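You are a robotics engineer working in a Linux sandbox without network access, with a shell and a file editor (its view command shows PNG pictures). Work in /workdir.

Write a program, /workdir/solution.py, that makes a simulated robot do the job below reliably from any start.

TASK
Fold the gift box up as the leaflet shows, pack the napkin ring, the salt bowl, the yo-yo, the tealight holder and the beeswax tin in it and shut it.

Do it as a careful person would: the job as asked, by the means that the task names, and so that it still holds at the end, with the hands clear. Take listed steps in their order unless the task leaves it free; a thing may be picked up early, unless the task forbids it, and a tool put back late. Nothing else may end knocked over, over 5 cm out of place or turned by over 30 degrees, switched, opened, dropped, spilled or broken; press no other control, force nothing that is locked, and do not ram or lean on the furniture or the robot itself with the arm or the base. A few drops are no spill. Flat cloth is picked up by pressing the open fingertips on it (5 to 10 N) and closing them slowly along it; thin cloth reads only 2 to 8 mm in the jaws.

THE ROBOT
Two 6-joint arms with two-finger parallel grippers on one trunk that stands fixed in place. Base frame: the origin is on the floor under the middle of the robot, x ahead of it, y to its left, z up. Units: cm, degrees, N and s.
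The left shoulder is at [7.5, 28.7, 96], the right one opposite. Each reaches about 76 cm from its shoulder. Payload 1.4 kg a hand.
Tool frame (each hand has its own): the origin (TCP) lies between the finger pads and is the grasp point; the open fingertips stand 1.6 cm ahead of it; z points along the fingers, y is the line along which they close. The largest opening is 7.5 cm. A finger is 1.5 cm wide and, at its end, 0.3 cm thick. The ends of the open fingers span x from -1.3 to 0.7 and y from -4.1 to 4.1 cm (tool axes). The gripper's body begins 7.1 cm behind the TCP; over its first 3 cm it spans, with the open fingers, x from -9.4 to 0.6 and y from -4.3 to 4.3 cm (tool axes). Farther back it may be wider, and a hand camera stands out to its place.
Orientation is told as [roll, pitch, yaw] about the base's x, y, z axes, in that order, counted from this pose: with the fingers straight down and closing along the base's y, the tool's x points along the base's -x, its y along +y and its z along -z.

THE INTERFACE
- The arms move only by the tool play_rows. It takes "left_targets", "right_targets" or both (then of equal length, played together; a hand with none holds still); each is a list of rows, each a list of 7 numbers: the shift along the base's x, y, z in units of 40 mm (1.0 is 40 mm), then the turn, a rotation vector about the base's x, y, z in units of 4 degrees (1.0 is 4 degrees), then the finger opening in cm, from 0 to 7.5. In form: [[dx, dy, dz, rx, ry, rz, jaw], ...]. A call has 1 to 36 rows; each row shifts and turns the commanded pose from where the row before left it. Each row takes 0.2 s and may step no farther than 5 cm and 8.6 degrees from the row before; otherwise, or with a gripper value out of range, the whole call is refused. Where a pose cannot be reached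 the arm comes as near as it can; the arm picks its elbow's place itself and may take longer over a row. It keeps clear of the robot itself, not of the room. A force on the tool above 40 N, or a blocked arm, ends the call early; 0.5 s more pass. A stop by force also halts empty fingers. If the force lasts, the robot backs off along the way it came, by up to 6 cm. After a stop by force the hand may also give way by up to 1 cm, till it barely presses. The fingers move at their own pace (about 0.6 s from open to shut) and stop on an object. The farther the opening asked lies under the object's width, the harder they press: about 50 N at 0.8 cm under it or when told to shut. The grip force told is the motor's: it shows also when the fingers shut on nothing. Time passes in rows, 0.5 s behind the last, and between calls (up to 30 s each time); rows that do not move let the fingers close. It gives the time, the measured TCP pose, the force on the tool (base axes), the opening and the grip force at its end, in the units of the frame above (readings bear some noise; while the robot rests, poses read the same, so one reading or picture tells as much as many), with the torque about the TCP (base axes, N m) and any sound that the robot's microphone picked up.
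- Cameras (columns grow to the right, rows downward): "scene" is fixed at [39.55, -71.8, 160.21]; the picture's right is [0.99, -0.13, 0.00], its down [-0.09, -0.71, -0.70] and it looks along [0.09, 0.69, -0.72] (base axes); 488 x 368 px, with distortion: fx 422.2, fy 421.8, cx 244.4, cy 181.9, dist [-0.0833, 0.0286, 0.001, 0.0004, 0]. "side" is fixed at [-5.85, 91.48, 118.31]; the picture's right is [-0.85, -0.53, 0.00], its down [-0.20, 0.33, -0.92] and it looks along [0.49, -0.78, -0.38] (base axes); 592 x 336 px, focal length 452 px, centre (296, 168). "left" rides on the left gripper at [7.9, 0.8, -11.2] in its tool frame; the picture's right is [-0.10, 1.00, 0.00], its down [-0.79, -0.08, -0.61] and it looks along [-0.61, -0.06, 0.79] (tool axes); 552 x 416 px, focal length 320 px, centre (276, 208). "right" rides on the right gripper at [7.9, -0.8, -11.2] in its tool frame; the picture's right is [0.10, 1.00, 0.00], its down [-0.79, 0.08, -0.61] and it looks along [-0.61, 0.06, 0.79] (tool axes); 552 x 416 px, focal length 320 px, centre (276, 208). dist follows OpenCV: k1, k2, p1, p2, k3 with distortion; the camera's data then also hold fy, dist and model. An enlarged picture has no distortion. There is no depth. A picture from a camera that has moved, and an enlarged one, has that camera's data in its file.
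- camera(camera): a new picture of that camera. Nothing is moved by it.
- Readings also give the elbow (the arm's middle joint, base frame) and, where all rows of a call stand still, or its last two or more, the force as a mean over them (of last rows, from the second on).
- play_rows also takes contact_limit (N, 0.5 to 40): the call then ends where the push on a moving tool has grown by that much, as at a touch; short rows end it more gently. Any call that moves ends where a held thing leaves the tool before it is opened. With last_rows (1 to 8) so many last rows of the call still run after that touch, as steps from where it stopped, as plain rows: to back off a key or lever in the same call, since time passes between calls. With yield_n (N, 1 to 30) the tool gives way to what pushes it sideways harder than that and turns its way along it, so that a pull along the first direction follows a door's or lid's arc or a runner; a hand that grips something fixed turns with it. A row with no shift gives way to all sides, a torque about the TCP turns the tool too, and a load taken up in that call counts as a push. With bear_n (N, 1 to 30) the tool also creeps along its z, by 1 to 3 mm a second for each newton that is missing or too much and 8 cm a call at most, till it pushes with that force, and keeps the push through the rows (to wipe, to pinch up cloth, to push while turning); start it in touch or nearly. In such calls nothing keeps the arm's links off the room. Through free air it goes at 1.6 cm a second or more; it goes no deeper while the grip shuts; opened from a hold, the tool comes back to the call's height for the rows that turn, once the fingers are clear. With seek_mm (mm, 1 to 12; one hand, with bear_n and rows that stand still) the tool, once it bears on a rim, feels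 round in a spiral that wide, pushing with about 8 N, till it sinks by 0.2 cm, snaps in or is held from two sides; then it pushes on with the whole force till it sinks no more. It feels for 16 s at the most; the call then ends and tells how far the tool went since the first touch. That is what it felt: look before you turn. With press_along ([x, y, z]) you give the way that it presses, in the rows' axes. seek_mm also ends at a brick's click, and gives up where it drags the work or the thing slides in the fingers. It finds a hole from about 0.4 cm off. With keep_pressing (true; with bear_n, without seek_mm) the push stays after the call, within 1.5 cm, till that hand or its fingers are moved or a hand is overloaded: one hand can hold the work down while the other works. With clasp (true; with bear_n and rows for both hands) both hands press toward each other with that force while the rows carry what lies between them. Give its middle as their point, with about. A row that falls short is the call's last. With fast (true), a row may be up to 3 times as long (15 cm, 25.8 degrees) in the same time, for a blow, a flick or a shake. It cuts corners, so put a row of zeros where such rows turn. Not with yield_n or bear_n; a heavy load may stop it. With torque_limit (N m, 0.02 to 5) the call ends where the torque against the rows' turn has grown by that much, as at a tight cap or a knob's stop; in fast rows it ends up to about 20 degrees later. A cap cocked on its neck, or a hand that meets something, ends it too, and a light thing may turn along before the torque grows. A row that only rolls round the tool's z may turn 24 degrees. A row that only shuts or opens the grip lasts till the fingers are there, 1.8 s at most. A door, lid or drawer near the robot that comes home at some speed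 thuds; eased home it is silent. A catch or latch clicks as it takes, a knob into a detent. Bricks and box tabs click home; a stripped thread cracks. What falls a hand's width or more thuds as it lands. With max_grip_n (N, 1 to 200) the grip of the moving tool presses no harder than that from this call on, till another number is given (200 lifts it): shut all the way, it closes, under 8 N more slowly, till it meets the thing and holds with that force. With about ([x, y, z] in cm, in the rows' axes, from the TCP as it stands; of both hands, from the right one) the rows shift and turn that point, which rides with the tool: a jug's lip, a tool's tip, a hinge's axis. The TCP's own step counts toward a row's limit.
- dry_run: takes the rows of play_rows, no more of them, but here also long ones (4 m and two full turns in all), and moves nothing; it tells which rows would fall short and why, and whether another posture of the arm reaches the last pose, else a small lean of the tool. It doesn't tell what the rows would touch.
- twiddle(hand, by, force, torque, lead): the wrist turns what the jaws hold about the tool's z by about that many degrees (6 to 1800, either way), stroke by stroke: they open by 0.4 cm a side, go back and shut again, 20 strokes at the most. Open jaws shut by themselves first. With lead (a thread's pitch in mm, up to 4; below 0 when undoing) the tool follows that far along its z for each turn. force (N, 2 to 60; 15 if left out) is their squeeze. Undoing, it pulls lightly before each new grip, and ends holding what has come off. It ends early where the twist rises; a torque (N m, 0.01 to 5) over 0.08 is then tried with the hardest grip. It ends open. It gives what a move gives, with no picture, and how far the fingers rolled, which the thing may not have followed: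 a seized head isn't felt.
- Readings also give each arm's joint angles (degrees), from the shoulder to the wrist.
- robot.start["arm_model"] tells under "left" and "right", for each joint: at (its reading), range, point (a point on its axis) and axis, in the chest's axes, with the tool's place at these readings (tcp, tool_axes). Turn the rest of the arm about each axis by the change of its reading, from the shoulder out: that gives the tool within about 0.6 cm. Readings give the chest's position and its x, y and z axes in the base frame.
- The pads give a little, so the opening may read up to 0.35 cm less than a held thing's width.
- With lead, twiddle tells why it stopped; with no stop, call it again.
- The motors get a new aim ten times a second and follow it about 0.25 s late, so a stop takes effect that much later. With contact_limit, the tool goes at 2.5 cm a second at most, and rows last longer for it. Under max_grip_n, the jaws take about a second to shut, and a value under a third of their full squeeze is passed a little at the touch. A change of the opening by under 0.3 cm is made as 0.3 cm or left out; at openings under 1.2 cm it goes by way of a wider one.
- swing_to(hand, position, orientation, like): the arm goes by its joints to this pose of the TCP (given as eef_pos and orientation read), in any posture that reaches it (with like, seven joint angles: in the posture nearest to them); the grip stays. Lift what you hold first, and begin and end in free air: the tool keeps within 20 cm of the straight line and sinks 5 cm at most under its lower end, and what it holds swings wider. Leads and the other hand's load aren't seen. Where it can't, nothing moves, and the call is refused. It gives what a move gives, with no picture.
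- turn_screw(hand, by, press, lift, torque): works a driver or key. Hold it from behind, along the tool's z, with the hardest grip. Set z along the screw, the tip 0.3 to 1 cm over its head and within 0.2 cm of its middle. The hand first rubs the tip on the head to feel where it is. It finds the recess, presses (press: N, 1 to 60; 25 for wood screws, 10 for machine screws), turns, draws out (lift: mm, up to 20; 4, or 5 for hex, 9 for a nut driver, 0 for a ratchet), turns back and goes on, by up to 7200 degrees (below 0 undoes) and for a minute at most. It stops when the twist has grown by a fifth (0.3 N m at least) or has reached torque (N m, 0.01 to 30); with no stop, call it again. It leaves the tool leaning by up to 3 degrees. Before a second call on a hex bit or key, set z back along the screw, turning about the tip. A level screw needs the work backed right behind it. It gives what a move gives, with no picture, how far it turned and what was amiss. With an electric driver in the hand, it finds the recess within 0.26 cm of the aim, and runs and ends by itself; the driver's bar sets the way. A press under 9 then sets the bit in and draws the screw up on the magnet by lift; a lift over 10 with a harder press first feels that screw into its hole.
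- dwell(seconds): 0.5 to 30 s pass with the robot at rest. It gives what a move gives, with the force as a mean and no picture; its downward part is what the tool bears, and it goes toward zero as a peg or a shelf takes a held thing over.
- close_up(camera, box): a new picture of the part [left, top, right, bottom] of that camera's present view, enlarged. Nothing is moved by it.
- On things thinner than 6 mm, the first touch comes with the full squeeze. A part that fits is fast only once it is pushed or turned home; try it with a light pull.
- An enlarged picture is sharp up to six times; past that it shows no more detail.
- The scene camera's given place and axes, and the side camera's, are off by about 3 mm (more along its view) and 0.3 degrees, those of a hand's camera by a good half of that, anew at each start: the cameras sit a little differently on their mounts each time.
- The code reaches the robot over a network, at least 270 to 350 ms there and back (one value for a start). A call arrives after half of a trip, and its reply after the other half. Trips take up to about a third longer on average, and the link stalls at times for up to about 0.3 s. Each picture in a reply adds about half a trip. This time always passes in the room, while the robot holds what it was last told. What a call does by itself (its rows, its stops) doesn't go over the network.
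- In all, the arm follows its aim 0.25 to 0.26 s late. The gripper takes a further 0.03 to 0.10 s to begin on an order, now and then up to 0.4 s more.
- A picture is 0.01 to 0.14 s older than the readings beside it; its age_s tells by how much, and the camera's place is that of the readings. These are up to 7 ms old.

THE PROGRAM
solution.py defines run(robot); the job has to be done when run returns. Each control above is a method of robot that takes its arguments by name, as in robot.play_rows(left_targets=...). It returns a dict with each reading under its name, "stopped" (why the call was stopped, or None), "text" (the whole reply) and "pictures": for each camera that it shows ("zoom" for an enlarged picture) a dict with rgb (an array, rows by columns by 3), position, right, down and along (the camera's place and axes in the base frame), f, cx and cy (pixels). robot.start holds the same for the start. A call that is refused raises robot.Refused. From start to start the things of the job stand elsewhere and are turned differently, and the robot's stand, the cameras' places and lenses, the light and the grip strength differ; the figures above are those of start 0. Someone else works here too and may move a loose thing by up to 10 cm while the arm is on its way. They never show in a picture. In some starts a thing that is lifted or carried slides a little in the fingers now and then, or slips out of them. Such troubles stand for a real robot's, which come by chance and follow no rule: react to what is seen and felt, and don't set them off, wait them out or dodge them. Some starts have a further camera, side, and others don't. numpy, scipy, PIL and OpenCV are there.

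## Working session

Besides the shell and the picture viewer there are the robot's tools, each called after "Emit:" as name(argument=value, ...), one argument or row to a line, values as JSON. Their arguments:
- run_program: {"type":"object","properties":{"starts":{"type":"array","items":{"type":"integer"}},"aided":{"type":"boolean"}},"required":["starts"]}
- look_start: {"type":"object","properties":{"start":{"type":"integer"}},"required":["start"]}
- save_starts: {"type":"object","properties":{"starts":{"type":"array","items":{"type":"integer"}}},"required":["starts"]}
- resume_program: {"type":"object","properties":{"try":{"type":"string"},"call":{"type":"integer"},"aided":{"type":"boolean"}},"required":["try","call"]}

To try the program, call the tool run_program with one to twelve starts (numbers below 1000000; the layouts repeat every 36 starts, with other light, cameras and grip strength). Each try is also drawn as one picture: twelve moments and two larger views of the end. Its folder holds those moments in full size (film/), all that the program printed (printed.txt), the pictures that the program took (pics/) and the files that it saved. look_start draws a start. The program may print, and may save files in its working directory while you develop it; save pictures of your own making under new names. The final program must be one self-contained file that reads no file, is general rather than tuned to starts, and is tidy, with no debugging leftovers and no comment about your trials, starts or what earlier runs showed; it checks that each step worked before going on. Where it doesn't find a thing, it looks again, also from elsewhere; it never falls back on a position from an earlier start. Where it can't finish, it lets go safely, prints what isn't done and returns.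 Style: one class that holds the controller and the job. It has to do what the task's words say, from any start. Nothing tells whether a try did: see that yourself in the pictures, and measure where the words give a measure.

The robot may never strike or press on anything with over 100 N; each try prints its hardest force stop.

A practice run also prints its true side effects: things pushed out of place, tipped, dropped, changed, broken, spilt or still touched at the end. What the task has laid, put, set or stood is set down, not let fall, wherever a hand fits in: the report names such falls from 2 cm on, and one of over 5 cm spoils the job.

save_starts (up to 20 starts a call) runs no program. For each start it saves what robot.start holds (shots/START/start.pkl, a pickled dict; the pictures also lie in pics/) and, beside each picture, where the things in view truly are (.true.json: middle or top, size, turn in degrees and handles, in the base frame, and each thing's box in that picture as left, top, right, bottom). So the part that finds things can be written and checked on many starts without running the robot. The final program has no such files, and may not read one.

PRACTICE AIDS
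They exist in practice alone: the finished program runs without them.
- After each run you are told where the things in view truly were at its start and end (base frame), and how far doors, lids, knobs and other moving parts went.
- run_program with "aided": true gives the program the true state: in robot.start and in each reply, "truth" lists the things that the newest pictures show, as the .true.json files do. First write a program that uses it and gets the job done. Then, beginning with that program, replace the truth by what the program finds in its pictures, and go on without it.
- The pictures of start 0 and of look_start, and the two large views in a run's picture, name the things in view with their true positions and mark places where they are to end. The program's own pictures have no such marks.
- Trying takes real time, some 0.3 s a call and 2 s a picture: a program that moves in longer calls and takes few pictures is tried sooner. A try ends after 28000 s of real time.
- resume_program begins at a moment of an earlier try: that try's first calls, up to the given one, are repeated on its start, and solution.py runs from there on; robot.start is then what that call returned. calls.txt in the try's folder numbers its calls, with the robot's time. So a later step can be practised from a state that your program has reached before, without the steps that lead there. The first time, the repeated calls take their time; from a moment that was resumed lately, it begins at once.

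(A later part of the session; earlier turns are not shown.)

```bash
cd /workdir && wc -l src/* && cat src/1_geometry.py
```

```text
  334 src/1_geometry.py
  206 src/2_pictures.py
  263 src/3_control.py
  226 src/4_seeing.py
  120 src/5_gifts.py
   57 src/6_tray.py
 1206 total
"""Folds the gift box up from its flat blank, packs the five gifts in it and shuts it.

Lengths are in cm, angles in degrees, forces in N; poses are 4 x 4 matrices. The box frame lies
under the middle of the box's floor, with y toward the lid and z up.
"""
import itertools
import re

import cv2
import numpy as np
from scipy import ndimage
from scipy.optimize import least_squares, linear_sum_assignment
from scipy.spatial import cKDTree
from scipy.spatial.transform import Rotation


# ---------------------------------------------------------------------------------- geometry

def sin(deg):
    return np.sin(np.radians(deg))


def cos(deg):
    return np.cos(np.radians(deg))


def atan2(y, x):
    return np.degrees(np.arctan2(y, x))


def norm(v):
    return np.linalg.norm(v, axis=-1)


def unit(v):
    return np.asarray(v, float) / (norm(v)[..., None] + 1e-12)


def spin(axis, deg):
    """Rotation about coordinate axis 0, 1 or 2; deg may be an array."""
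    i, j = (axis + 1) % 3, (axis + 2) % 3
    R = np.zeros(np.shape(deg) + (3, 3))
    R[..., axis, axis] = 1
    R[..., i, i] = R[..., j, j] = cos(deg)
    R[..., j, i] = sin(deg)
    R[..., i, j] = -R[..., j, i]
    return R


def rx(deg):
    return spin(0, deg)


def ry(deg):
    return spin(1, deg)


def rz(deg):
    return spin(2, deg)


def from_vector(deg):
    return Rotation.from_rotvec(np.radians(deg)).as_matrix()


def to_vector(R):
    return np.degrees(Rotation.from_matrix(R).as_rotvec())


def pose(R=np.eye(3), p=(0, 0, 0)):
    M = np.zeros(np.broadcast_shapes(np.shape(R)[:-2], np.shape(p)[:-1]) + (4, 4))
    M[..., :3, :3], M[..., :3, 3], M[..., 3, 3] = R, p, 1
    return M


def inv(M):
    return np.linalg.inv(M)


def apply(M, points):
    return (M[..., :3, :3] @ np.asarray(points, float)[..., None])[..., 0] + M[..., :3, 3]


def nudge(x):
    """The pose given by a shift and a rotation vector."""
    return pose(from_vector(x[3:6]), x[:3])


def offset(M):
    """The shift and the rotation vector of a pose."""
    return np.concatenate([M[..., :3, 3], to_vector(M[..., :3, :3])], -1)


def yaw_of(M):
    return atan2(M[1, 0], M[0, 0])


def axes(z, y):
    """The rotation with this z axis and a y axis as near as can be to the given one."""
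    z = unit(z)
    x = unit(np.cross(y, z))
    return np.stack([x, np.cross(z, x), z], -1)


def pointing(azimuth, dip, roll):
    """Fingers toward the azimuth and dip below level; at roll 0 the hand's camera is on top."""
    return rz(azimuth) @ ry(dip) @ rx(roll) @ axes((1, 0, 0), (0, -1, 0))


def upright(flip, roll=0, pitch=0):
    """Fingers down and closing along x, then pitched about x and rolled about y."""
    return ry(roll) @ rx(pitch) @ axes((0, 0, -1), (flip, 0, 0))


def segment_gap(a, b, c, d):
    """Distance between the segments ab and cd."""
    u, v, w = b - a, d - c, a - c
    uu, uv, vv, uw, vw = ((p * q).sum(-1) for p, q in ((u, u), (u, v), (v, v), (u, w), (v, w)))
    s = np.clip((uv * vw - vv * uw) / (uu * vv - uv * uv + 1e-9), 0, 1)
    t = np.clip((uv * s + vw) / (vv + 1e-9), 0, 1)
    s = np.clip((uv * t - uw) / (uu + 1e-9), 0, 1)
    return norm(w + s[..., None] * u - t[..., None] * v)


# ---------------------------------------------------------------------------------- the arms

HANDS = ('left', 'right')
OTHER = {'left': 'right', 'right': 'left'}
SIGN = {'left': 1, 'right': -1}
SHOULDER = {hand: np.array((5.99, 30 * g, 96)) for hand, g in SIGN.items()}
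TABLE = 74.0
TIP = 1.35                                   # where the fingertips touch, ahead of the TCP
FINGERS_DOWN = np.diag([-1.0, 1, -1])
LOWEST = np.array([-148, -88, 22, -88, 2, -118.0])
HIGHEST = np.array([173, 118, 175, 88, 178, 118.0])
STIFFNESS = np.array([80, 80, 80, 10, 10, 10.0])                 # N m per radian
FRICTION_LAG = np.array([0.17, 0.36, 0.27, 0.21, 0.24, 0.24])    # how far each joint trails
MOUNT = {hand: pose(axes((-0.61, -0.06 * g, 0.791), (-0.787, -0.077 * g, -0.612)),
                    (7.9, 0.8 * g, -11.25)) for hand, g in SIGN.items()}
# Calibration of one arm: 6 joint offsets, 4 sags under gravity, shoulder pose, camera mount.
USUAL_ERROR = np.r_[np.zeros(6), 0.06, 0.05, 0.45, 1.0, 0, 0, -0.2, 0, -1.3, 0, np.zeros(6)]
ERROR_SPREAD = np.r_[0.6, 1, 1, 2.5, 1.5, 3, 0.04, 0.1, 0.3, 0.4, 1, 0.5, 0.5, 0.2, 0.6, 0.2,
                     0.17, 0.17, 0.22, 0.17, 0.17, 0.17]
# Capsules round an arm: link, the two ends, radius. The last four are the fingers' edges.
CAPSULES = [(1, (0, 0, 0), (0, 0.4, 28.2), 7.4), (2, (0, 0, 6.6), (25.9, 0, 7.5), 3.7),
            (3, (-1, 0, 2), (7.3, 0, 7), 3.2), (3, (0.9, -1.1, 0.5), (0.9, 1.1, 0.5), 4.0),
            (6, (-4.5, 0, -16.8), (-4.5, 0, -13), 2.6), (6, (-1.2, 0, -13.8), (9.5, 0, -11.2), 0.6),
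            (6, (-0.5, -4.8, -9), (-0.5, 4.8, -9), 0.5), (6, (-9, -4.6, -8.6), (-9, 4.6, -8.6), 0.3)]
CAPSULES += [(6, (0, 0, 1), (x, 2.3 * g, -5.8), 0.2) for g in (1, -1) for x in (0.6, -9)]
CAPSULE_LINK, CAPSULE_A, CAPSULE_B, RADIUS = map(np.array, zip(*CAPSULES))


def links(hand, q):
    """Poses of the six links and of the tool at the joint angles q."""
    g = SIGN[hand]
    q = np.moveaxis(np.asarray(q, float), -1, 0)
    chain = [pose(rz(-g * q[0]), SHOULDER[hand])]
    for R, p in ((ry(q[1]), (2, 0, 0)), (ry(q[2] - 90), (0, 0, 26.4)), (ry(q[3]), (24.5, 0, 6)),
                 (rz(g * (q[4] - 90)), (7.4, 0, 0)), (rx(-g * q[5]), (0, 0, 0)),
                 (ry(90), (16.62, 0, -4.4))):
        chain.append(chain[-1] @ pose(R, p))
    return np.stack(chain, -3)


def tool(hand, q):
    return links(hand, q)[..., 6, :, :]


def joint_axes(hand, chain):
    g = SIGN[hand]
    local = np.array([(0, 0, -g), (0, 1, 0), (0, 1, 0), (0, 1, 0), (0, 0, g), (-g, 0, 0)], float)
    return (chain[..., :6, :3, :3] @ local[..., None])[..., 0]


def joints(hand, M):
    """Joint angles for a tool pose, and their least margin to a limit (below 0: out of reach)."""
    g = SIGN[hand]
    upper, fore = 26.4, np.hypot(24.5, 6)
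    x, y, z = np.moveaxis(apply(M, (-4.4, 0, -16.62)) - SHOULDER[hand], -1, 0)
    turn = atan2(y, x)
    R = rz(-turn) @ M[..., :3, :3] @ ry(-90)
    swing = np.degrees(np.arcsin(np.clip(R[..., 1, 0], -1, 1)))
    dip = (atan2(-R[..., 2, 0], R[..., 0, 0]) + 90) % 360 - 90
    R = rz(-swing) @ ry(-dip) @ R
    out, up = np.hypot(x, y) - 2 - 7.4 * cos(dip), z + 7.4 * sin(dip)
    reach = np.hypot(out, up)
    bend = np.degrees(np.arccos(np.clip((reach**2 - upper**2 - fore**2) / (2 * upper * fore), -1, 1)))
    lift = atan2(out, up) - atan2(fore * sin(bend), upper + fore * cos(bend))
    elbow = bend + atan2(6, 24.5)
    q = np.stack([-g * turn, lift, elbow, dip - lift - elbow + 90, 90 + g * swing,
                  -g * atan2(R[..., 2, 1], R[..., 1, 1])], -1)
    beyond = np.maximum(reach - upper - fore, 0)
    return q, np.minimum(q - LOWEST, HIGHEST - q).min(-1) - 8 * beyond


def true_tool(hand, q, error):
    """Where the tool really is when the motors read q, given the arm's calibration."""
    chain = links(hand, q)
    weights = np.array([1.3, 0.85, 0.5, 0.4, 0.8]) * 0.0981
    middles = apply(chain[..., 1:6, :, :], [(0, 0, 13), (12, 0, 5), (6, 0, 5), (0, 0, 0), (6, 0, 0)])
    turn = joint_axes(hand, chain)
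    bent = q + error[:6]
    for j in range(1, 5):
        lever = ((middles - chain[..., j, None, :3, 3]) * weights[:, None])[..., j - 1:, :].sum(-2)
        bent[..., j] += error[5 + j] * np.cross(lever, turn[..., j, :])[..., 2]
    return pose(p=SHOULDER[hand]) @ nudge(error[10:16]) @ pose(p=-SHOULDER[hand]) @ tool(hand, bent)


def true_camera(hand, q, error):
    return true_tool(hand, q, error) @ MOUNT[hand] @ nudge(error[16:])


def capsules(hand, q, width):
    """The two ends of each of the arm's capsules."""
    chain = links(hand, q)[..., CAPSULE_LINK, :, :]
    spread = np.outer([0] * 8 + [1, 1, -1, -1], (0, width / 2, 0))
    return apply(chain, CAPSULE_A + spread), apply(chain, CAPSULE_B + spread)


def body_gap(hand, a, b):
    """Clearance of an arm's capsules from the base plate, the mast, its pedestal and upper arm."""
    points = np.linspace(a[..., 2:, :], b[..., 2:, :], 9)
    beyond = np.stack([points[..., 0] - 16.3, abs(points[..., 2] - 82.85) - 3.45], -1)
    plate = (norm(np.maximum(beyond, 0)) + np.minimum(beyond.max(-1), 0)).min(0) - RADIUS[2:]
    mast = segment_gap(a, b, np.array((1.8, 0, 86)), np.array((1.8, 0, 150))) - RADIUS - 2
    pedestal = segment_gap(a, b, SHOULDER[hand] - (0, 0, 10), SHOULDER[hand]) - RADIUS - 5.7
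    upper = segment_gap(a, b, a[..., :1, :], b[..., :1, :]) - RADIUS - 4.8
    return np.concatenate([plate, mast[..., 1:], pedestal[..., 2:], upper[..., 3:]], -1).min(-1)


def hand_gap(hand, M, width, points):
    """Clearance of the fingers, the gripper's body and its camera from a cloud of points."""
    local = (points - M[..., None, :3, 3]) @ M[..., :3, :3]
    x, y, z = np.moveaxis(local, -1, 0)
    back, out = TIP - z, abs(y) - width / 2
    finger = np.max([-out, 0.96 * (out - 0.3 - 0.27 * back), x - 0.6,
                     -0.77 * (x + 0.6 + 0.84 * back), -back, back - 8.7], 0)
    body = np.max([x - 0.6, -9.4 - x, abs(y) - 5.3, z + 7.1, -10.2 - z], 0)
    camera = norm(local - MOUNT[hand][:3, 3]) - 2
    return np.min([finger, body, camera], 0).min(-1)


# ----------------------------------------------------------------------------------- the box

THICKNESS = 0.3
FLANK = {-1: 'left', 1: 'right'}
END = {-1: 'front', 1: 'back'}


def cut_panels():
    """For each panel: its parent, its hinge (a point, the axis, the way it folds), its outline."""
    def mirrored(*half):
        return list(half) + [(-x, y) for x, y in half[::-1]]

    panels = {
        'floor': (None, None, mirrored((9.15, -9.65), (9.15, 9.65))),
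        'front': ('floor', (0, -9.65, 0, -1), mirrored((9.25, -14.57), (9.25, -9.65))),
        'top': ('front', (0, -14.57, 0, -1), mirrored((8.86, -15.24), (8.86, -14.57))),
        'inner': ('top', (0, -15.24, 0, -1), mirrored((8.58, -19.83), (8.86, -15.24))),
        'back': ('floor', (0, 9.65, 0, 1), mirrored((9.14, 9.65), (9.14, 14.55))),
        'lid': ('back', (0, 14.55, 0, 1), mirrored((8.74, 14.55), (8.74, 32.9))),
        'flap': ('lid', (0, 32.9, 0, 1), mirrored((8.22, 32.9), (7.04, 36.97)))}
    for g, flank in FLANK.items():
        for name, parent, hinge, outline in (
                ('side', 'floor', (9.15 * g, 0, 1, -g),
                 [(9.15, -9.33), (14.03, -9.33), (14.03, 9.33), (9.15, 9.33)]),
                ('front ear', f'{flank} side', (0, -9.33, 0, -1),
                 [(9.46, -9.33), (9.46, -15.21), (12.83, -15.21), (13.84, -13.19), (13.84, -9.33)]),
                ('back ear', f'{flank} side', (0, 9.33, 0, 1),
                 [(13.84, 9.33), (13.84, 13.02), (12.84, 15.04), (9.45, 15.04), (9.45, 9.33)]),
                ('wing', 'lid', (8.7 * g, 0, 1, -g),
                 [(8.74, 15.18), (9.97, 15.64), (11.19, 16.83), (12.79, 19.66), (12.79, 30.66),
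                  (8.74, 32.24)]),
                ('tab', 'inner', (0, 0, 0, 1),
                 [(3.3, -19.83), (3.5, -20.12), (6.5, -20.12), (6.7, -19.83)])):
            panels[f'{flank} {name}'] = (parent, hinge, [(g * x, y) for x, y in outline])
    return panels


def sample_panels():
    """Rows of (panel, x, y, ...) for the panels' corners, their edges (with direction), their faces."""
    corners, edges, faces = [], [], []
    for k, (_, _, outline) in enumerate(PANELS.values()):
        outline = np.array(outline, np.float32)
        corners += [(k, x, y, z) for x, y in outline for z in (0, THICKNESS)]
        for a, b in zip(outline, np.roll(outline, -1, 0)):
            count = int(norm(b - a) / 0.45)
            edges += [(k, *(a + (i + 0.5) / count * (b - a)), 0, *unit(b - a), 0) for i in range(count)]
        spans = [np.linspace(lo, hi, int((hi - lo) / 1.5) + 2)
                 for lo, hi in zip(outline.min(0), outline.max(0))]
        faces += [(k, x, y, THICKNESS / 2) for x, y in itertools.product(*spans)
                  if cv2.pointPolygonTest(outline, (float(x), float(y)), True) > -0.5]
    return [(np.array(rows)[:, 0].astype(int), np.array(rows)[:, 1:]) for rows in (corners, edges, faces)]


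PANELS = cut_panels()
TRAY = {name: 90 for name in PANELS if name.endswith(('side', 'ear', 'front', 'top', 'inner'))}
INDEX = {name: k for k, name in enumerate(PANELS)}
(CORNER_PANEL, CORNERS), (EDGE_PANEL, EDGES), (FACE_PANEL, FACES) = sample_panels()


def panel_poses(folds):
    """For each panel, the pose that takes it from the flat blank to its folded place."""
    poses = [np.eye(4)]
    for name, (parent, (x, y, axis, way), _) in list(PANELS.items())[1:]:
        R, pivot = spin(axis, way * folds.get(name, 0)), np.array((x, y, THICKNESS / 2))
        poses.append(poses[INDEX[parent]] @ pose(R, pivot - R @ pivot))
    return np.array(poses)


def on_table(x, y, yaw=0):
    return pose(rz(yaw), (x, y, TABLE))


def box_points(box, folds):
    return apply(box @ panel_poses(folds)[FACE_PANEL], FACES)


# --------------------------------------------------------------------------------- the gifts

def turned(*profile):
    return np.array([(r * cos(a), r * sin(a), z) for r, z in profile for a in range(0, 360, 20)])


# For each gift, in the order of packing: its width, the hull of what shows against the table, and
# its tint (log of red over green, and of green over blue, both taken against the card's).
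GIFTS = {
    'napkin ring': dict(width=4.5, hull=turned((2.1, 0), (2.3, 1.2), (2.1, 2.4)), tint=(0.26, 0.08)),
    'tealight holder': dict(width=5.4, tint=(-0.07, -0.07), square=True,
                            hull=np.array(list(itertools.product((-2.7, 2.7), (-2.7, 2.7), (0, 2.4))))),
    'salt bowl': dict(width=5.25, hull=turned((1.9, 0), (2.55, 1.2), (2.65, 2.3)), tint=(0.07, 0.12)),
    'yo-yo': dict(width=5.2, hull=turned((2.1, 0), (2.6, 0.4), (2.6, 2), (2.1, 2.4)), tint=(0.6, -0.09)),
    'beeswax tin': dict(width=5.0, hull=turned((2.45, 2)), tint=(-0.06, 0.35))}
```

```bash
cd /workdir && cat src/2_pictures.py src/3_control.py
```

```text
# ---------------------------------------------------------------------------------- pictures
# A view is a dict: rgb, the camera's pose and lens, clear (pixels that no arm hides) and card
# (how card-like each pixel is, 0 to 1).

CELL = 0.5                                   # the table is mapped on a grid of this pitch
GRID = np.stack(np.meshgrid(np.arange(0, 95, CELL), np.arange(-65, 95, CELL), indexing='ij'), -1)


def pixels(view, points):
    """Where points, given in the camera's own axes, lie in its picture."""
    return points[..., :2] / np.maximum(points[..., 2:], 1) * view['f'] + view['centre']


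def sample(image, uv):
    return cv2.remap(image, uv.astype(np.float32), None, cv2.INTER_LINEAR)


def from_above(view, image, height=0.0):
    """An image laid onto the grid at this height over the table, and which cells it shows."""
    points = apply(inv(view['pose']), np.insert(GRID, 2, TABLE + height, -1))
    uv = pixels(view, points)
    shown = (sample(view['clear'], uv) > 0.99) & (points[..., 2] > 1)
    return sample(image.astype(np.float32), uv), shown


def draw(view, solids):
    """The silhouette of convex solids, each given by its corners in the camera's axes."""
    mask = np.zeros(view['rgb'].shape[:2], np.uint8)
    for corners in solids:
        hull = cv2.convexHull(np.round(pixels(view, corners) * 16).astype(np.int32))
        cv2.fillConvexPoly(mask, hull, 1, cv2.LINE_8, 4)
    return mask


def draw_box(view, poses):
    corners = apply((inv(view['pose']) @ poses)[CORNER_PANEL], CORNERS)
    return draw(view, [corners[CORNER_PANEL == k] for k in range(len(PANELS))])


def grown(mask, radius):
    disc = cv2.getStructuringElement(cv2.MORPH_ELLIPSE, (2 * radius + 1,) * 2)
    return cv2.dilate(mask.astype(np.uint8), disc) > 0


def climb(score, x, steps, scales):
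    """Pattern search: step each parameter up and down, ever more finely, while the score grows."""
    best = score(x)
    for scale in scales:
        better = True
        while better:
            better = False
            for i, way in itertools.product(np.flatnonzero(steps), (1, -1)):
                trial = x.copy()
                trial[i] += way * scale * steps[i]
                value = score(trial)
                if value > best:
                    best, x, better = value, trial, True
    return x


def match_outline(view, poses, reach):
    """Looks across the model's outline for the card's true edge, up to reach pixels away.

    Gives the edge points for which one was found (panel, place on the panel, normal in the picture,
    place found in the picture) and how many were looked for.
    """
    to_camera = (inv(view['pose']) @ poses)[EDGE_PANEL]
    low, high = EDGES[:, :3], EDGES[:, :3] + (0, 0, THICKNESS)
    uv_low, uv_high, ahead = (pixels(view, apply(to_camera, p))
                              for p in (low, high, low + 0.01 * EDGES[:, 3:]))
    normal = unit(ahead - uv_low) @ ((0, 1), (-1, 0))
    normal = np.vstack([normal, -normal])
    both = np.tile(np.arange(len(EDGES)), 2)
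    upper = ((uv_high - uv_low)[both] * normal).sum(1, keepdims=True) > 0
    local, uv = np.where(upper, high[both], low[both]), np.where(upper, uv_high[both], uv_low[both])

    def across(image, steps):
        return sample(image, uv[:, None] + np.asarray(steps)[:, None] * normal[:, None])

    covered = across(draw_box(view, poses).astype(np.float32), (-3, 2, 4, 7))
    outer = ((covered[:, 0] > 0.5) & (covered[:, 1:].max(1) < 0.3)
             & (across(view['clear'], (-reach - 2, 0, reach + 2)).min(1) > 0.99))
    steps = np.arange(-reach - 2.5, reach + 2.6, 0.5)
    colour, card = across(view['rgb'], steps), across(view['card'], steps)
    slope = norm(colour[:, 2:-6] - colour[:, 6:-2])
    fall, steps = card[:, :-8] - card[:, 8:], steps[4:-4]
    k = 1 + np.argmax((slope * fall * (1 - 0.4 * abs(steps) / reach))[:, 1:-1], 1)
    rows = np.arange(len(k))
    a, b, c = (slope[rows, k + i] for i in (-1, 0, 1))
    shift = steps[k] + 0.5 * np.clip(0.5 * (a - c) / np.minimum(a - 2 * b + c, -1e-6), -1, 1)
    found = outer & (fall[rows, k] > 0.3)
    return [v[found] for v in (EDGE_PANEL[both], local, normal, uv + shift[:, None] * normal)], outer.sum()


def fit_box(views, box, folds, spread, free=()):
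    """Fits the box's pose and the free folds to the card seen in the views.

    spread tells how far the pose may be off (shifts and turns); free maps a fold to its possible
    range. Gives the pose, the folds, the share of the outline that fits, and the pose's weights.
    """
    free = dict(free)
    x = np.r_[np.zeros(6), [folds.get(name, 0) for name in free]]
    spread = np.r_[spread, np.full(len(free), 30)]
    weights = [(view['card'] - 0.5) * view['clear'] for view in views]
    start = x.copy()

    def model(x):
        return box @ nudge(x) @ panel_poses({**folds, **dict(zip(free, x[6:]))})

    def cover(x):
        poses = model(x)
        inside = sum(w[draw_box(view, poses) > 0].sum() for view, w in zip(views, weights))
        return inside - 10 * np.sum(((x - start) / spread) ** 2)

    def misfit(x):
        poses, gaps = model(x), []
        for view, (panel, local, normal, uv) in zip(views, matches):
            points = apply((inv(view['pose']) @ poses)[panel], local)
            gaps.append(((pixels(view, points) - uv) * normal).sum(1))
        return np.r_[np.concatenate(gaps), (x - start) / spread * reach]

    steps = np.r_[1, 1, 0, 0, 0, 2.5, np.full(len(free), 5)]
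    x = climb(cover, x, steps * (np.arange(len(x)) < 6), (2, 1, 0.5))
    for i, (least, most) in enumerate(free.values(), 6):
        x = max((np.r_[x[:i], a, x[i + 1:]] for a in np.arange(least, most + 1, 5)), key=cover)
    x = climb(cover, x, steps, (1, 0.5, 0.25))
    for reach in (10, 6, 3, 2):
        matches, sought = zip(*(match_outline(view, model(x), reach) for view in views))
        result = least_squares(misfit, x, loss='cauchy', f_scale=reach / 4, x_scale='jac', max_nfev=15)
        x = result.x
    fitting = np.sum(abs(result.fun[:-len(x)]) < 1.2)
    weight = np.linalg.cholesky((result.jac.T @ result.jac)[:6, :6] / max(fitting, 100)).T
    return box @ nudge(x), dict(zip(free, x[6:])), fitting / max(sum(sought), 60), weight


def table_and_card(view):
    """The colours of the table and of the card, from a view that shows both."""
    colours, shown = from_above(view, view['rgb'])
    colours = colours[shown & (abs(GRID - (42, 12)) < (13, 43)).all(-1)]
    if len(colours) < 500:
        return None
    table = np.median(colours[colours[:, 0] <= np.percentile(colours[:, 0], 30)], 0)
    warmth = colours[:, 0] - colours[:, 2] * table[0] / table[2]
    card = np.median(colours[warmth >= np.percentile(warmth, 90)], 0)
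    for _ in range(3):
        darker = norm(colours - table) < norm(colours - card)
        if darker.all() or not darker.any():
            return None
        table, card = np.median(colours[darker], 0), np.median(colours[~darker], 0)
    return (table, card) if card[0] - card[2] * table[0] / table[2] > 15 else None


def search_box(views, folds):
    """The place and turn on the table at which the box's plan best matches the card in the views."""
    plans = [from_above(view, view['card'] - 0.5, THICKNESS) for view in views]
    evidence = sum(card * shown for card, shown in plans) / np.maximum(sum(s for _, s in plans), 1)
    evidence = np.pad(cv2.blur(evidence.astype(np.float32), (3, 3))[::2, ::2], 42)
    corners, found = apply(panel_poses(folds)[CORNER_PANEL], CORNERS), []
    for yaw in range(-180, 180, 3):
        cells = np.round(((corners @ rz(yaw).T)[:, 1::-1] / (2 * CELL) + 42) * 16).astype(np.int32)
        plan = np.zeros((85, 85), np.uint8)
        for k in range(len(PANELS)):
            cv2.fillConvexPoly(plan, cv2.convexHull(cells[CORNER_PANEL == k]), 1, cv2.LINE_8, 4)
        pattern = (2.0 * plan - grown(plan, 4)).astype(np.float32)
        _, score, _, (j, i) = cv2.minMaxLoc(cv2.matchTemplate(evidence, pattern, cv2.TM_CCORR))
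        found.append((score, *GRID[2 * i, 2 * j], yaw))
    return on_table(*max(found)[1:])


def not_table(view):
    """For each pixel, 0 to 1: how surely it is warmer or brighter than the table."""
    brightness = (view['rgb'][..., 0] - view['table'][0]) / (view['tan'][0] - view['table'][0])
    return np.maximum(view['card'], np.clip(4 * brightness - 2.1, 0, 1))


def spot_things(view, ignored):
    """The places and tints of gift-sized things that stand on the table, outside ignored pixels."""
    things, shown = from_above(view, not_table(view) * ~ignored, 1.4)
    colours = from_above(view, view['rgb'], 1.4)[0]
    things = (things > 0.5) & shown
    green = np.diff(np.log((colours + 1) / view['table']), 2)[..., 0] < -0.2
    gaps = ndimage.label(~things)[0]
    depth = CELL * ndimage.distance_transform_edt(things | (np.bincount(gaps.ravel())[gaps] < 50))
    depth = ndimage.gaussian_filter(depth, 0.8)
    found = []
    for i, j in np.argwhere((depth == ndimage.maximum_filter(depth, 11)) & (abs(depth - 2.4) < 1)):
        away = norm(GRID - GRID[i, j])
        around = (abs(away - 5) < 0.7) & shown
        if shown[away < 3.6].all() and around.any() and (things | green)[around].mean() < 0.35:
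            colour = colours[things & (away < 2.6)].mean(0)
            found.append((GRID[i, j], -np.diff(np.log(colour / view['tan']))))
    return found


def fit_gift(view, ignored, name, near):
    """The pose of a gift that stands near this place, from its silhouette."""
    weight = (not_table(view) - 0.5) * view['clear'] * ~ignored

    def cover(x):
        return weight[draw(view, [apply(inv(view['pose']) @ on_table(*x), GIFTS[name]['hull'])]) > 0].sum()

    square = 'square' in GIFTS[name]
    x = max((np.r_[near, yaw] for yaw in range(0, 90, 10 if square else 90)), key=cover)
    return on_table(*climb(cover, x, np.array((1, 1, 12 * square)), (0.5, 0.2, 0.07)))


Key = dict


class GiftBoxJob:
    """The controller of both arms, and the job.

    A hand moves from key to key. A key may give, in self.frame: at or by (where the tip is to be),
    R (the tool's axes) and push (a force to bear with); also tip (x on the fingertip, and which
    finger: -1, 1, or 0 for midway), width (the opening) and squeeze (how far under it the jaws are
    sent); and its pace: speed (cm a row), turn (degrees a row) and rows (the least number).
    """

    def __init__(self, robot):
        self.robot = robot
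        self.reply = robot.start
        self.frame = np.eye(4)
        self.error = {hand: USUAL_ERROR.copy() for hand in HANDS}
        self.command = {hand: self.reading(hand) for hand in HANDS}
        self.aim, self.sent, self.posture = {}, {}, {}
        self.heading = {hand: np.zeros(6) for hand in HANDS}
        self.heard = []
        for hand in HANDS:
            self.adopt(hand)
        self.colours = {}
        self.box = None
        self.folds = {}
        self.gifts = {}
        self.packed = set()
        self.bare = None
        self.backdrop = np.array(list(itertools.product([52], range(-24, 57, 3), range(74, 105, 3))))

    # -------------------------------------------------------------------------------- moving

    def reading(self, hand):
        turn = Rotation.from_euler('xyz', self.reply[hand + '_orientation'], degrees=True)
        return pose(turn.as_matrix() @ FINGERS_DOWN, self.reply[hand + '_eef_pos'])

    def angles(self, hand):
        return joints(hand, self.reading(hand))[0]

    def opening(self, hand):
        return float(np.clip(self.reply[hand + '_gripper_width'], 0, 7.5))

    def place_of(self, hand):
        return true_tool(hand, self.angles(hand), self.error[hand])

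    def adopt(self, hand):
        """Takes where the hand is as where it is meant to be."""
        self.aim[hand] = dict(pose=self.place_of(hand), width=self.opening(hand), squeeze=0,
                              tip=(0, 0), push=np.zeros(3))
        self.posture[hand] = self.angles(hand)
        self.sent[hand] = (self.reading(hand), self.opening(hand))

    def motor_angles(self, hand, wanted):
        """What the motors have to read for the tool truly to be at the wanted pose."""
        asked = wanted
        for _ in range(3):
            got = true_tool(hand, joints(hand, asked)[0], self.error[hand])
            asked = pose(wanted[..., :3, :3] @ inv(got[..., :3, :3]) @ asked[..., :3, :3],
                         (asked + wanted - got)[..., :3, 3])
        return joints(hand, asked)

    @staticmethod
    def tip_point(tip, width):
        return np.array((tip[0], tip[1] * width / 2, TIP))

    def resolve(self, aim, key):
        """The aim that a key leads to from the given one."""
        new = {**aim, **{name: key[name] for name in ('width', 'squeeze', 'tip') if name in key}}
        turn = self.frame[:3, :3]
        R = turn @ key['R'] if 'R' in key else aim['pose'][:3, :3]
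        at = apply(aim['pose'], self.tip_point(new['tip'], aim['width'])) + turn @ key.get('by', (0, 0, 0))
        if 'at' in key:
            at = apply(self.frame, key['at'])
        new['pose'] = pose(R, at - R @ self.tip_point(new['tip'], new['width']))
        if 'push' in key:
            new['push'] = turn @ key['push']
        return new

    @staticmethod
    def rows_needed(start, end, key):
        step = offset(inv(start['pose']) @ end['pose'])
        return int(np.ceil(max(norm(step[:3]) / key.get('speed', 2), norm(step[3:]) / key.get('turn', 6),
                               norm(end['push'] - start['push']) / 3, key.get('rows', 1)) - 1e-6))

    def target(self, hand, start, end, share):
        """The pose and opening to command this far between two aims.

        The soft joints are led by what the push will bend them and by what friction holds back.
        """
        def mix(a, b):
            return a + share * (b - a)

        tips = [self.tip_point(end['tip'], aim['width']) for aim in (start, end)]
        R = start['pose'][:3, :3]
        R = R @ from_vector(share * to_vector(R.T @ end['pose'][:3, :3]))
        at = mix(apply(start['pose'], tips[0]), apply(end['pose'], tips[1]))
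        q, margin = self.motor_angles(hand, pose(R, at - R @ mix(*tips)))
        if margin < -15:
            raise RuntimeError(f"the {hand} hand can't reach")
        chain = links(hand, q)
        levers = np.cross(joint_axes(hand, chain), at - chain[:6, :3, 3]) / 100
        q = q + np.degrees(levers @ mix(start['push'], end['push']) / STIFFNESS)
        q = np.clip(q, LOWEST, HIGHEST)
        self.heading[hand] = np.clip(self.heading[hand] + (q - self.posture[hand]) / 0.08, -1, 1)
        self.posture[hand] = q
        jaw = float(np.clip(mix(start['width'], end['width']) - end['squeeze'], 0, 7.5))
        if abs(jaw - self.sent[hand][1]) < 0.299 and 0 < jaw < 7.5:
            jaw = self.sent[hand][1]
        self.sent[hand] = (tool(hand, q + FRICTION_LAG * self.heading[hand]), jaw)
        return self.sent[hand]

    def row(self, hand, goal, jaw):
        """The row that takes the commanded pose to the goal, rounded as the robot rounds it."""
        now = self.command[hand]
        shift, turn = goal[:3, 3] - now[:3, 3], to_vector(goal[:3, :3] @ now[:3, :3].T)
        shift = np.round(shift * 4.9 / max(norm(shift), 4.9), 2)
        turn = np.round(turn * 8.4 / max(norm(turn), 8.4), 1)
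        self.command[hand] = pose(from_vector(turn) @ now[:3, :3], now[:3, 3] + shift)
        return np.r_[shift / 4, turn / 4, jaw].tolist()

    def send(self, targets, **limits):
        rows = {hand + '_targets': [self.row(hand, *t) for t in targets[hand]] for hand in targets}
        self.reply = self.robot.play_rows(**rows, **limits)
        self.heard += re.findall(r'\w+', str(self.reply.get('heard') or ''))
        for hand in HANDS:
            if self.reply['stopped'] or f'{hand} hand out of reach' in self.reply['text']:
                self.command[hand] = self.reading(hand)
        return self.reply['stopped']

    def play(self, targets, **limits):
        """Plays the targets, call by call. Card slipping from the jaws is no reason to stop."""
        done, count = 0, len(next(iter(targets.values())))
        while done < count:
            stopped = self.send({hand: targets[hand][done:done + 36] for hand in targets}, **limits)
            if not stopped:
                done += 36
                continue
            if 'left the tool' not in stopped:
                raise RuntimeError(stopped.split(';')[0])
            row = re.search(r'row (\d+)', stopped)
            done += max(int(row[1]) - 1, 1) if row else 1
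            for idle in set(HANDS) - set(targets):
                self.send({idle: [self.sent[idle]]})

    def move_both(self, paths, hold=0, **limits):
        """Moves the hands through their lists of keys in step, then holds for so many rows."""
        targets = {hand: [] for hand in paths}
        try:
            for keys in itertools.zip_longest(*paths.values(), fillvalue={}):
                ends = {hand: self.resolve(self.aim[hand], key) for hand, key in zip(paths, keys)}
                count = max(self.rows_needed(self.aim[h], ends[h], key) for h, key in zip(paths, keys))
                for hand, i in itertools.product(paths, range(1, count + 1)):
                    targets[hand].append(self.target(hand, self.aim[hand], ends[hand], i / count))
                self.aim.update(ends)
            self.play({hand: rows + rows[-1:] * hold for hand, rows in targets.items()}, **limits)
        except (RuntimeError, self.robot.Refused):
            for hand in HANDS:
                self.adopt(hand)
            raise

    def move(self, hand, *keys, **options):
        self.move_both({hand: keys}, **options)

    def wait(self, seconds):
        self.reply = self.robot.dwell(seconds=seconds)

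    def obstacles(self):
        """A cloud of points on all that stands on the table."""
        rim = np.array([(3 * cos(a), 3 * sin(a), 2.5) for a in range(0, 360, 45)] + [(0, 0, 2.5)])
        clouds = [self.backdrop] + [apply(place, rim) for place in self.gifts.values()]
        return np.vstack(clouds if self.box is None else clouds + [box_points(self.box, self.folds)])

    def clearance(self, hand, q, width, points):
        """For each posture, its gaps to the robot's body, the table, the points and the other arm."""
        a, b = capsules(hand, q, width)
        other = OTHER[hand]
        c, d = capsules(other, joints(other, self.aim[other]['pose'])[0], self.opening(other))
        arms = segment_gap(a[:, :, None], b[:, :, None], c, d) - RADIUS[:, None] - RADIUS
        thin = points[::4]
        wrist = segment_gap(a[:, 1:6, None], b[:, 1:6, None], thin, thin) - RADIUS[1:6, None]
        things = np.minimum(wrist.min((1, 2)), hand_gap(hand, tool(hand, q), width, points))
        table = (np.minimum(a, b)[..., 2] - RADIUS).min(1) - TABLE
        return np.stack([body_gap(hand, a, b), table, things, arms.min((1, 2))], 1)

    def plan(self, hand, start, goal, width):
        """A list of postures that leads clear of everything from the start to the goal."""
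        points = self.obstacles()
        ends = self.clearance(hand, np.array([start, goal]), width, points)
        needed = np.minimum(ends.min(0) - 0.3, (2.5, 5.5, 2, 3.5))

        def line(a, b, step):
            return np.linspace(a, b, int(abs(b - a).max() / step) + 2)

        def free(a, b):
            return all((self.clearance(hand, line(a, b, step), width, points) >= needed).all()
                       for step in (15, 2.5))

        def nearest(tree, q):
            return min(tree, key=lambda branch: norm(branch[-1] - q))

        random = np.random.default_rng(0)
        trees, way = ([[start]], [[goal]]), [start, goal] if free(start, goal) else None
        for i in range(0 if way else 2500):
            guess = (start + goal) / 2 + random.normal(size=6) * min(10 + i, 50)
            guess = np.clip(guess, LOWEST + 9, HIGHEST - 9)
            branch = nearest(trees[i % 2], guess)
            guess = branch[-1] + (guess - branch[-1]) * 20 / max(abs(guess - branch[-1]).max(), 20)
            if free(branch[-1], guess):
                trees[i % 2].append(branch + [guess])
                meeting = nearest(trees[1 - i % 2], guess)
                if free(meeting[-1], guess):
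                    way = (branch + [guess] + meeting[::-1])[::-1 if i % 2 else 1]
                    break
        if not way:
            raise RuntimeError(f'the {hand} arm finds no free way')
        postures = []
        while len(way) > 1:
            j = next(j for j in range(len(way) - 1, 0, -1) if j == 1 or free(way[0], way[j]))
            postures += list(line(way[0], way[j], 6)[1:])
            way = way[j:]
        return postures

    def travel(self, hand, key):
        """Takes the hand through free air to a key."""
        aim, goal = self.aim[hand], self.resolve(self.aim[hand], key)
        end, margin = joints(hand, goal['pose'])
        if margin < -4:
            raise RuntimeError(f"the {hand} hand can't reach")
        way = self.plan(hand, joints(hand, aim['pose'])[0], end, aim['width'])
        keys = [Key(R=M[:3, :3], at=apply(M, (0, 0, TIP)), tip=(0, 0), speed=4.5, turn=8.3)
                for M in inv(self.frame) @ tool(hand, np.array(way))]
        self.move(hand, *keys, {name: goal[name] for name in ('tip', 'width', 'squeeze')}, hold=1)
        asked = self.sent[hand][0]
        astray = offset(inv(asked) @ self.reading(hand))
        if norm(astray[:3]) > 0.9 or norm(astray[3:]) > 2:
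            turn = Rotation.from_matrix(asked[:3, :3] @ FINGERS_DOWN).as_euler('xyz', degrees=True)
            self.reply = self.robot.swing_to(hand=hand, position=asked[:3, 3].tolist(),
                                             orientation=turn.tolist(),
                                             like=np.insert(self.posture[hand], 2, 0).tolist())
            self.command[hand] = asked

    def take_posture(self, hand, q, **jaws):
        M = inv(self.frame) @ tool(hand, q)
        self.travel(hand, Key(R=M[:3, :3], at=apply(M, (0, 0, TIP)), tip=(0, 0), **jaws))

    def park(self, hand):
        """Takes the arm out of the other one's way."""
        rest = np.array((-35.0, 5, 90, 65, 90, 0))
        if abs(joints(hand, self.aim[hand]['pose'])[0] - rest).max() > 10:
            self.take_posture(hand, rest)

    def ease(self, hand, keys):
        """How much room the arm has at the tightest of these keys, leaving the box aside."""
        aims = list(itertools.accumulate(keys, self.resolve, initial=self.aim[hand]))[1:]
        poses = np.array([aim['pose'] for aim in aims])
        q, margin = joints(hand, poses)
        if margin.min() < -5:
            return margin.min() / 4
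        gaps = self.clearance(hand, q, aims[0]['width'], self.backdrop).min(0)
        return min(self.motor_angles(hand, poses)[1].min() / 4, gaps[0] - 1, gaps[2])
```

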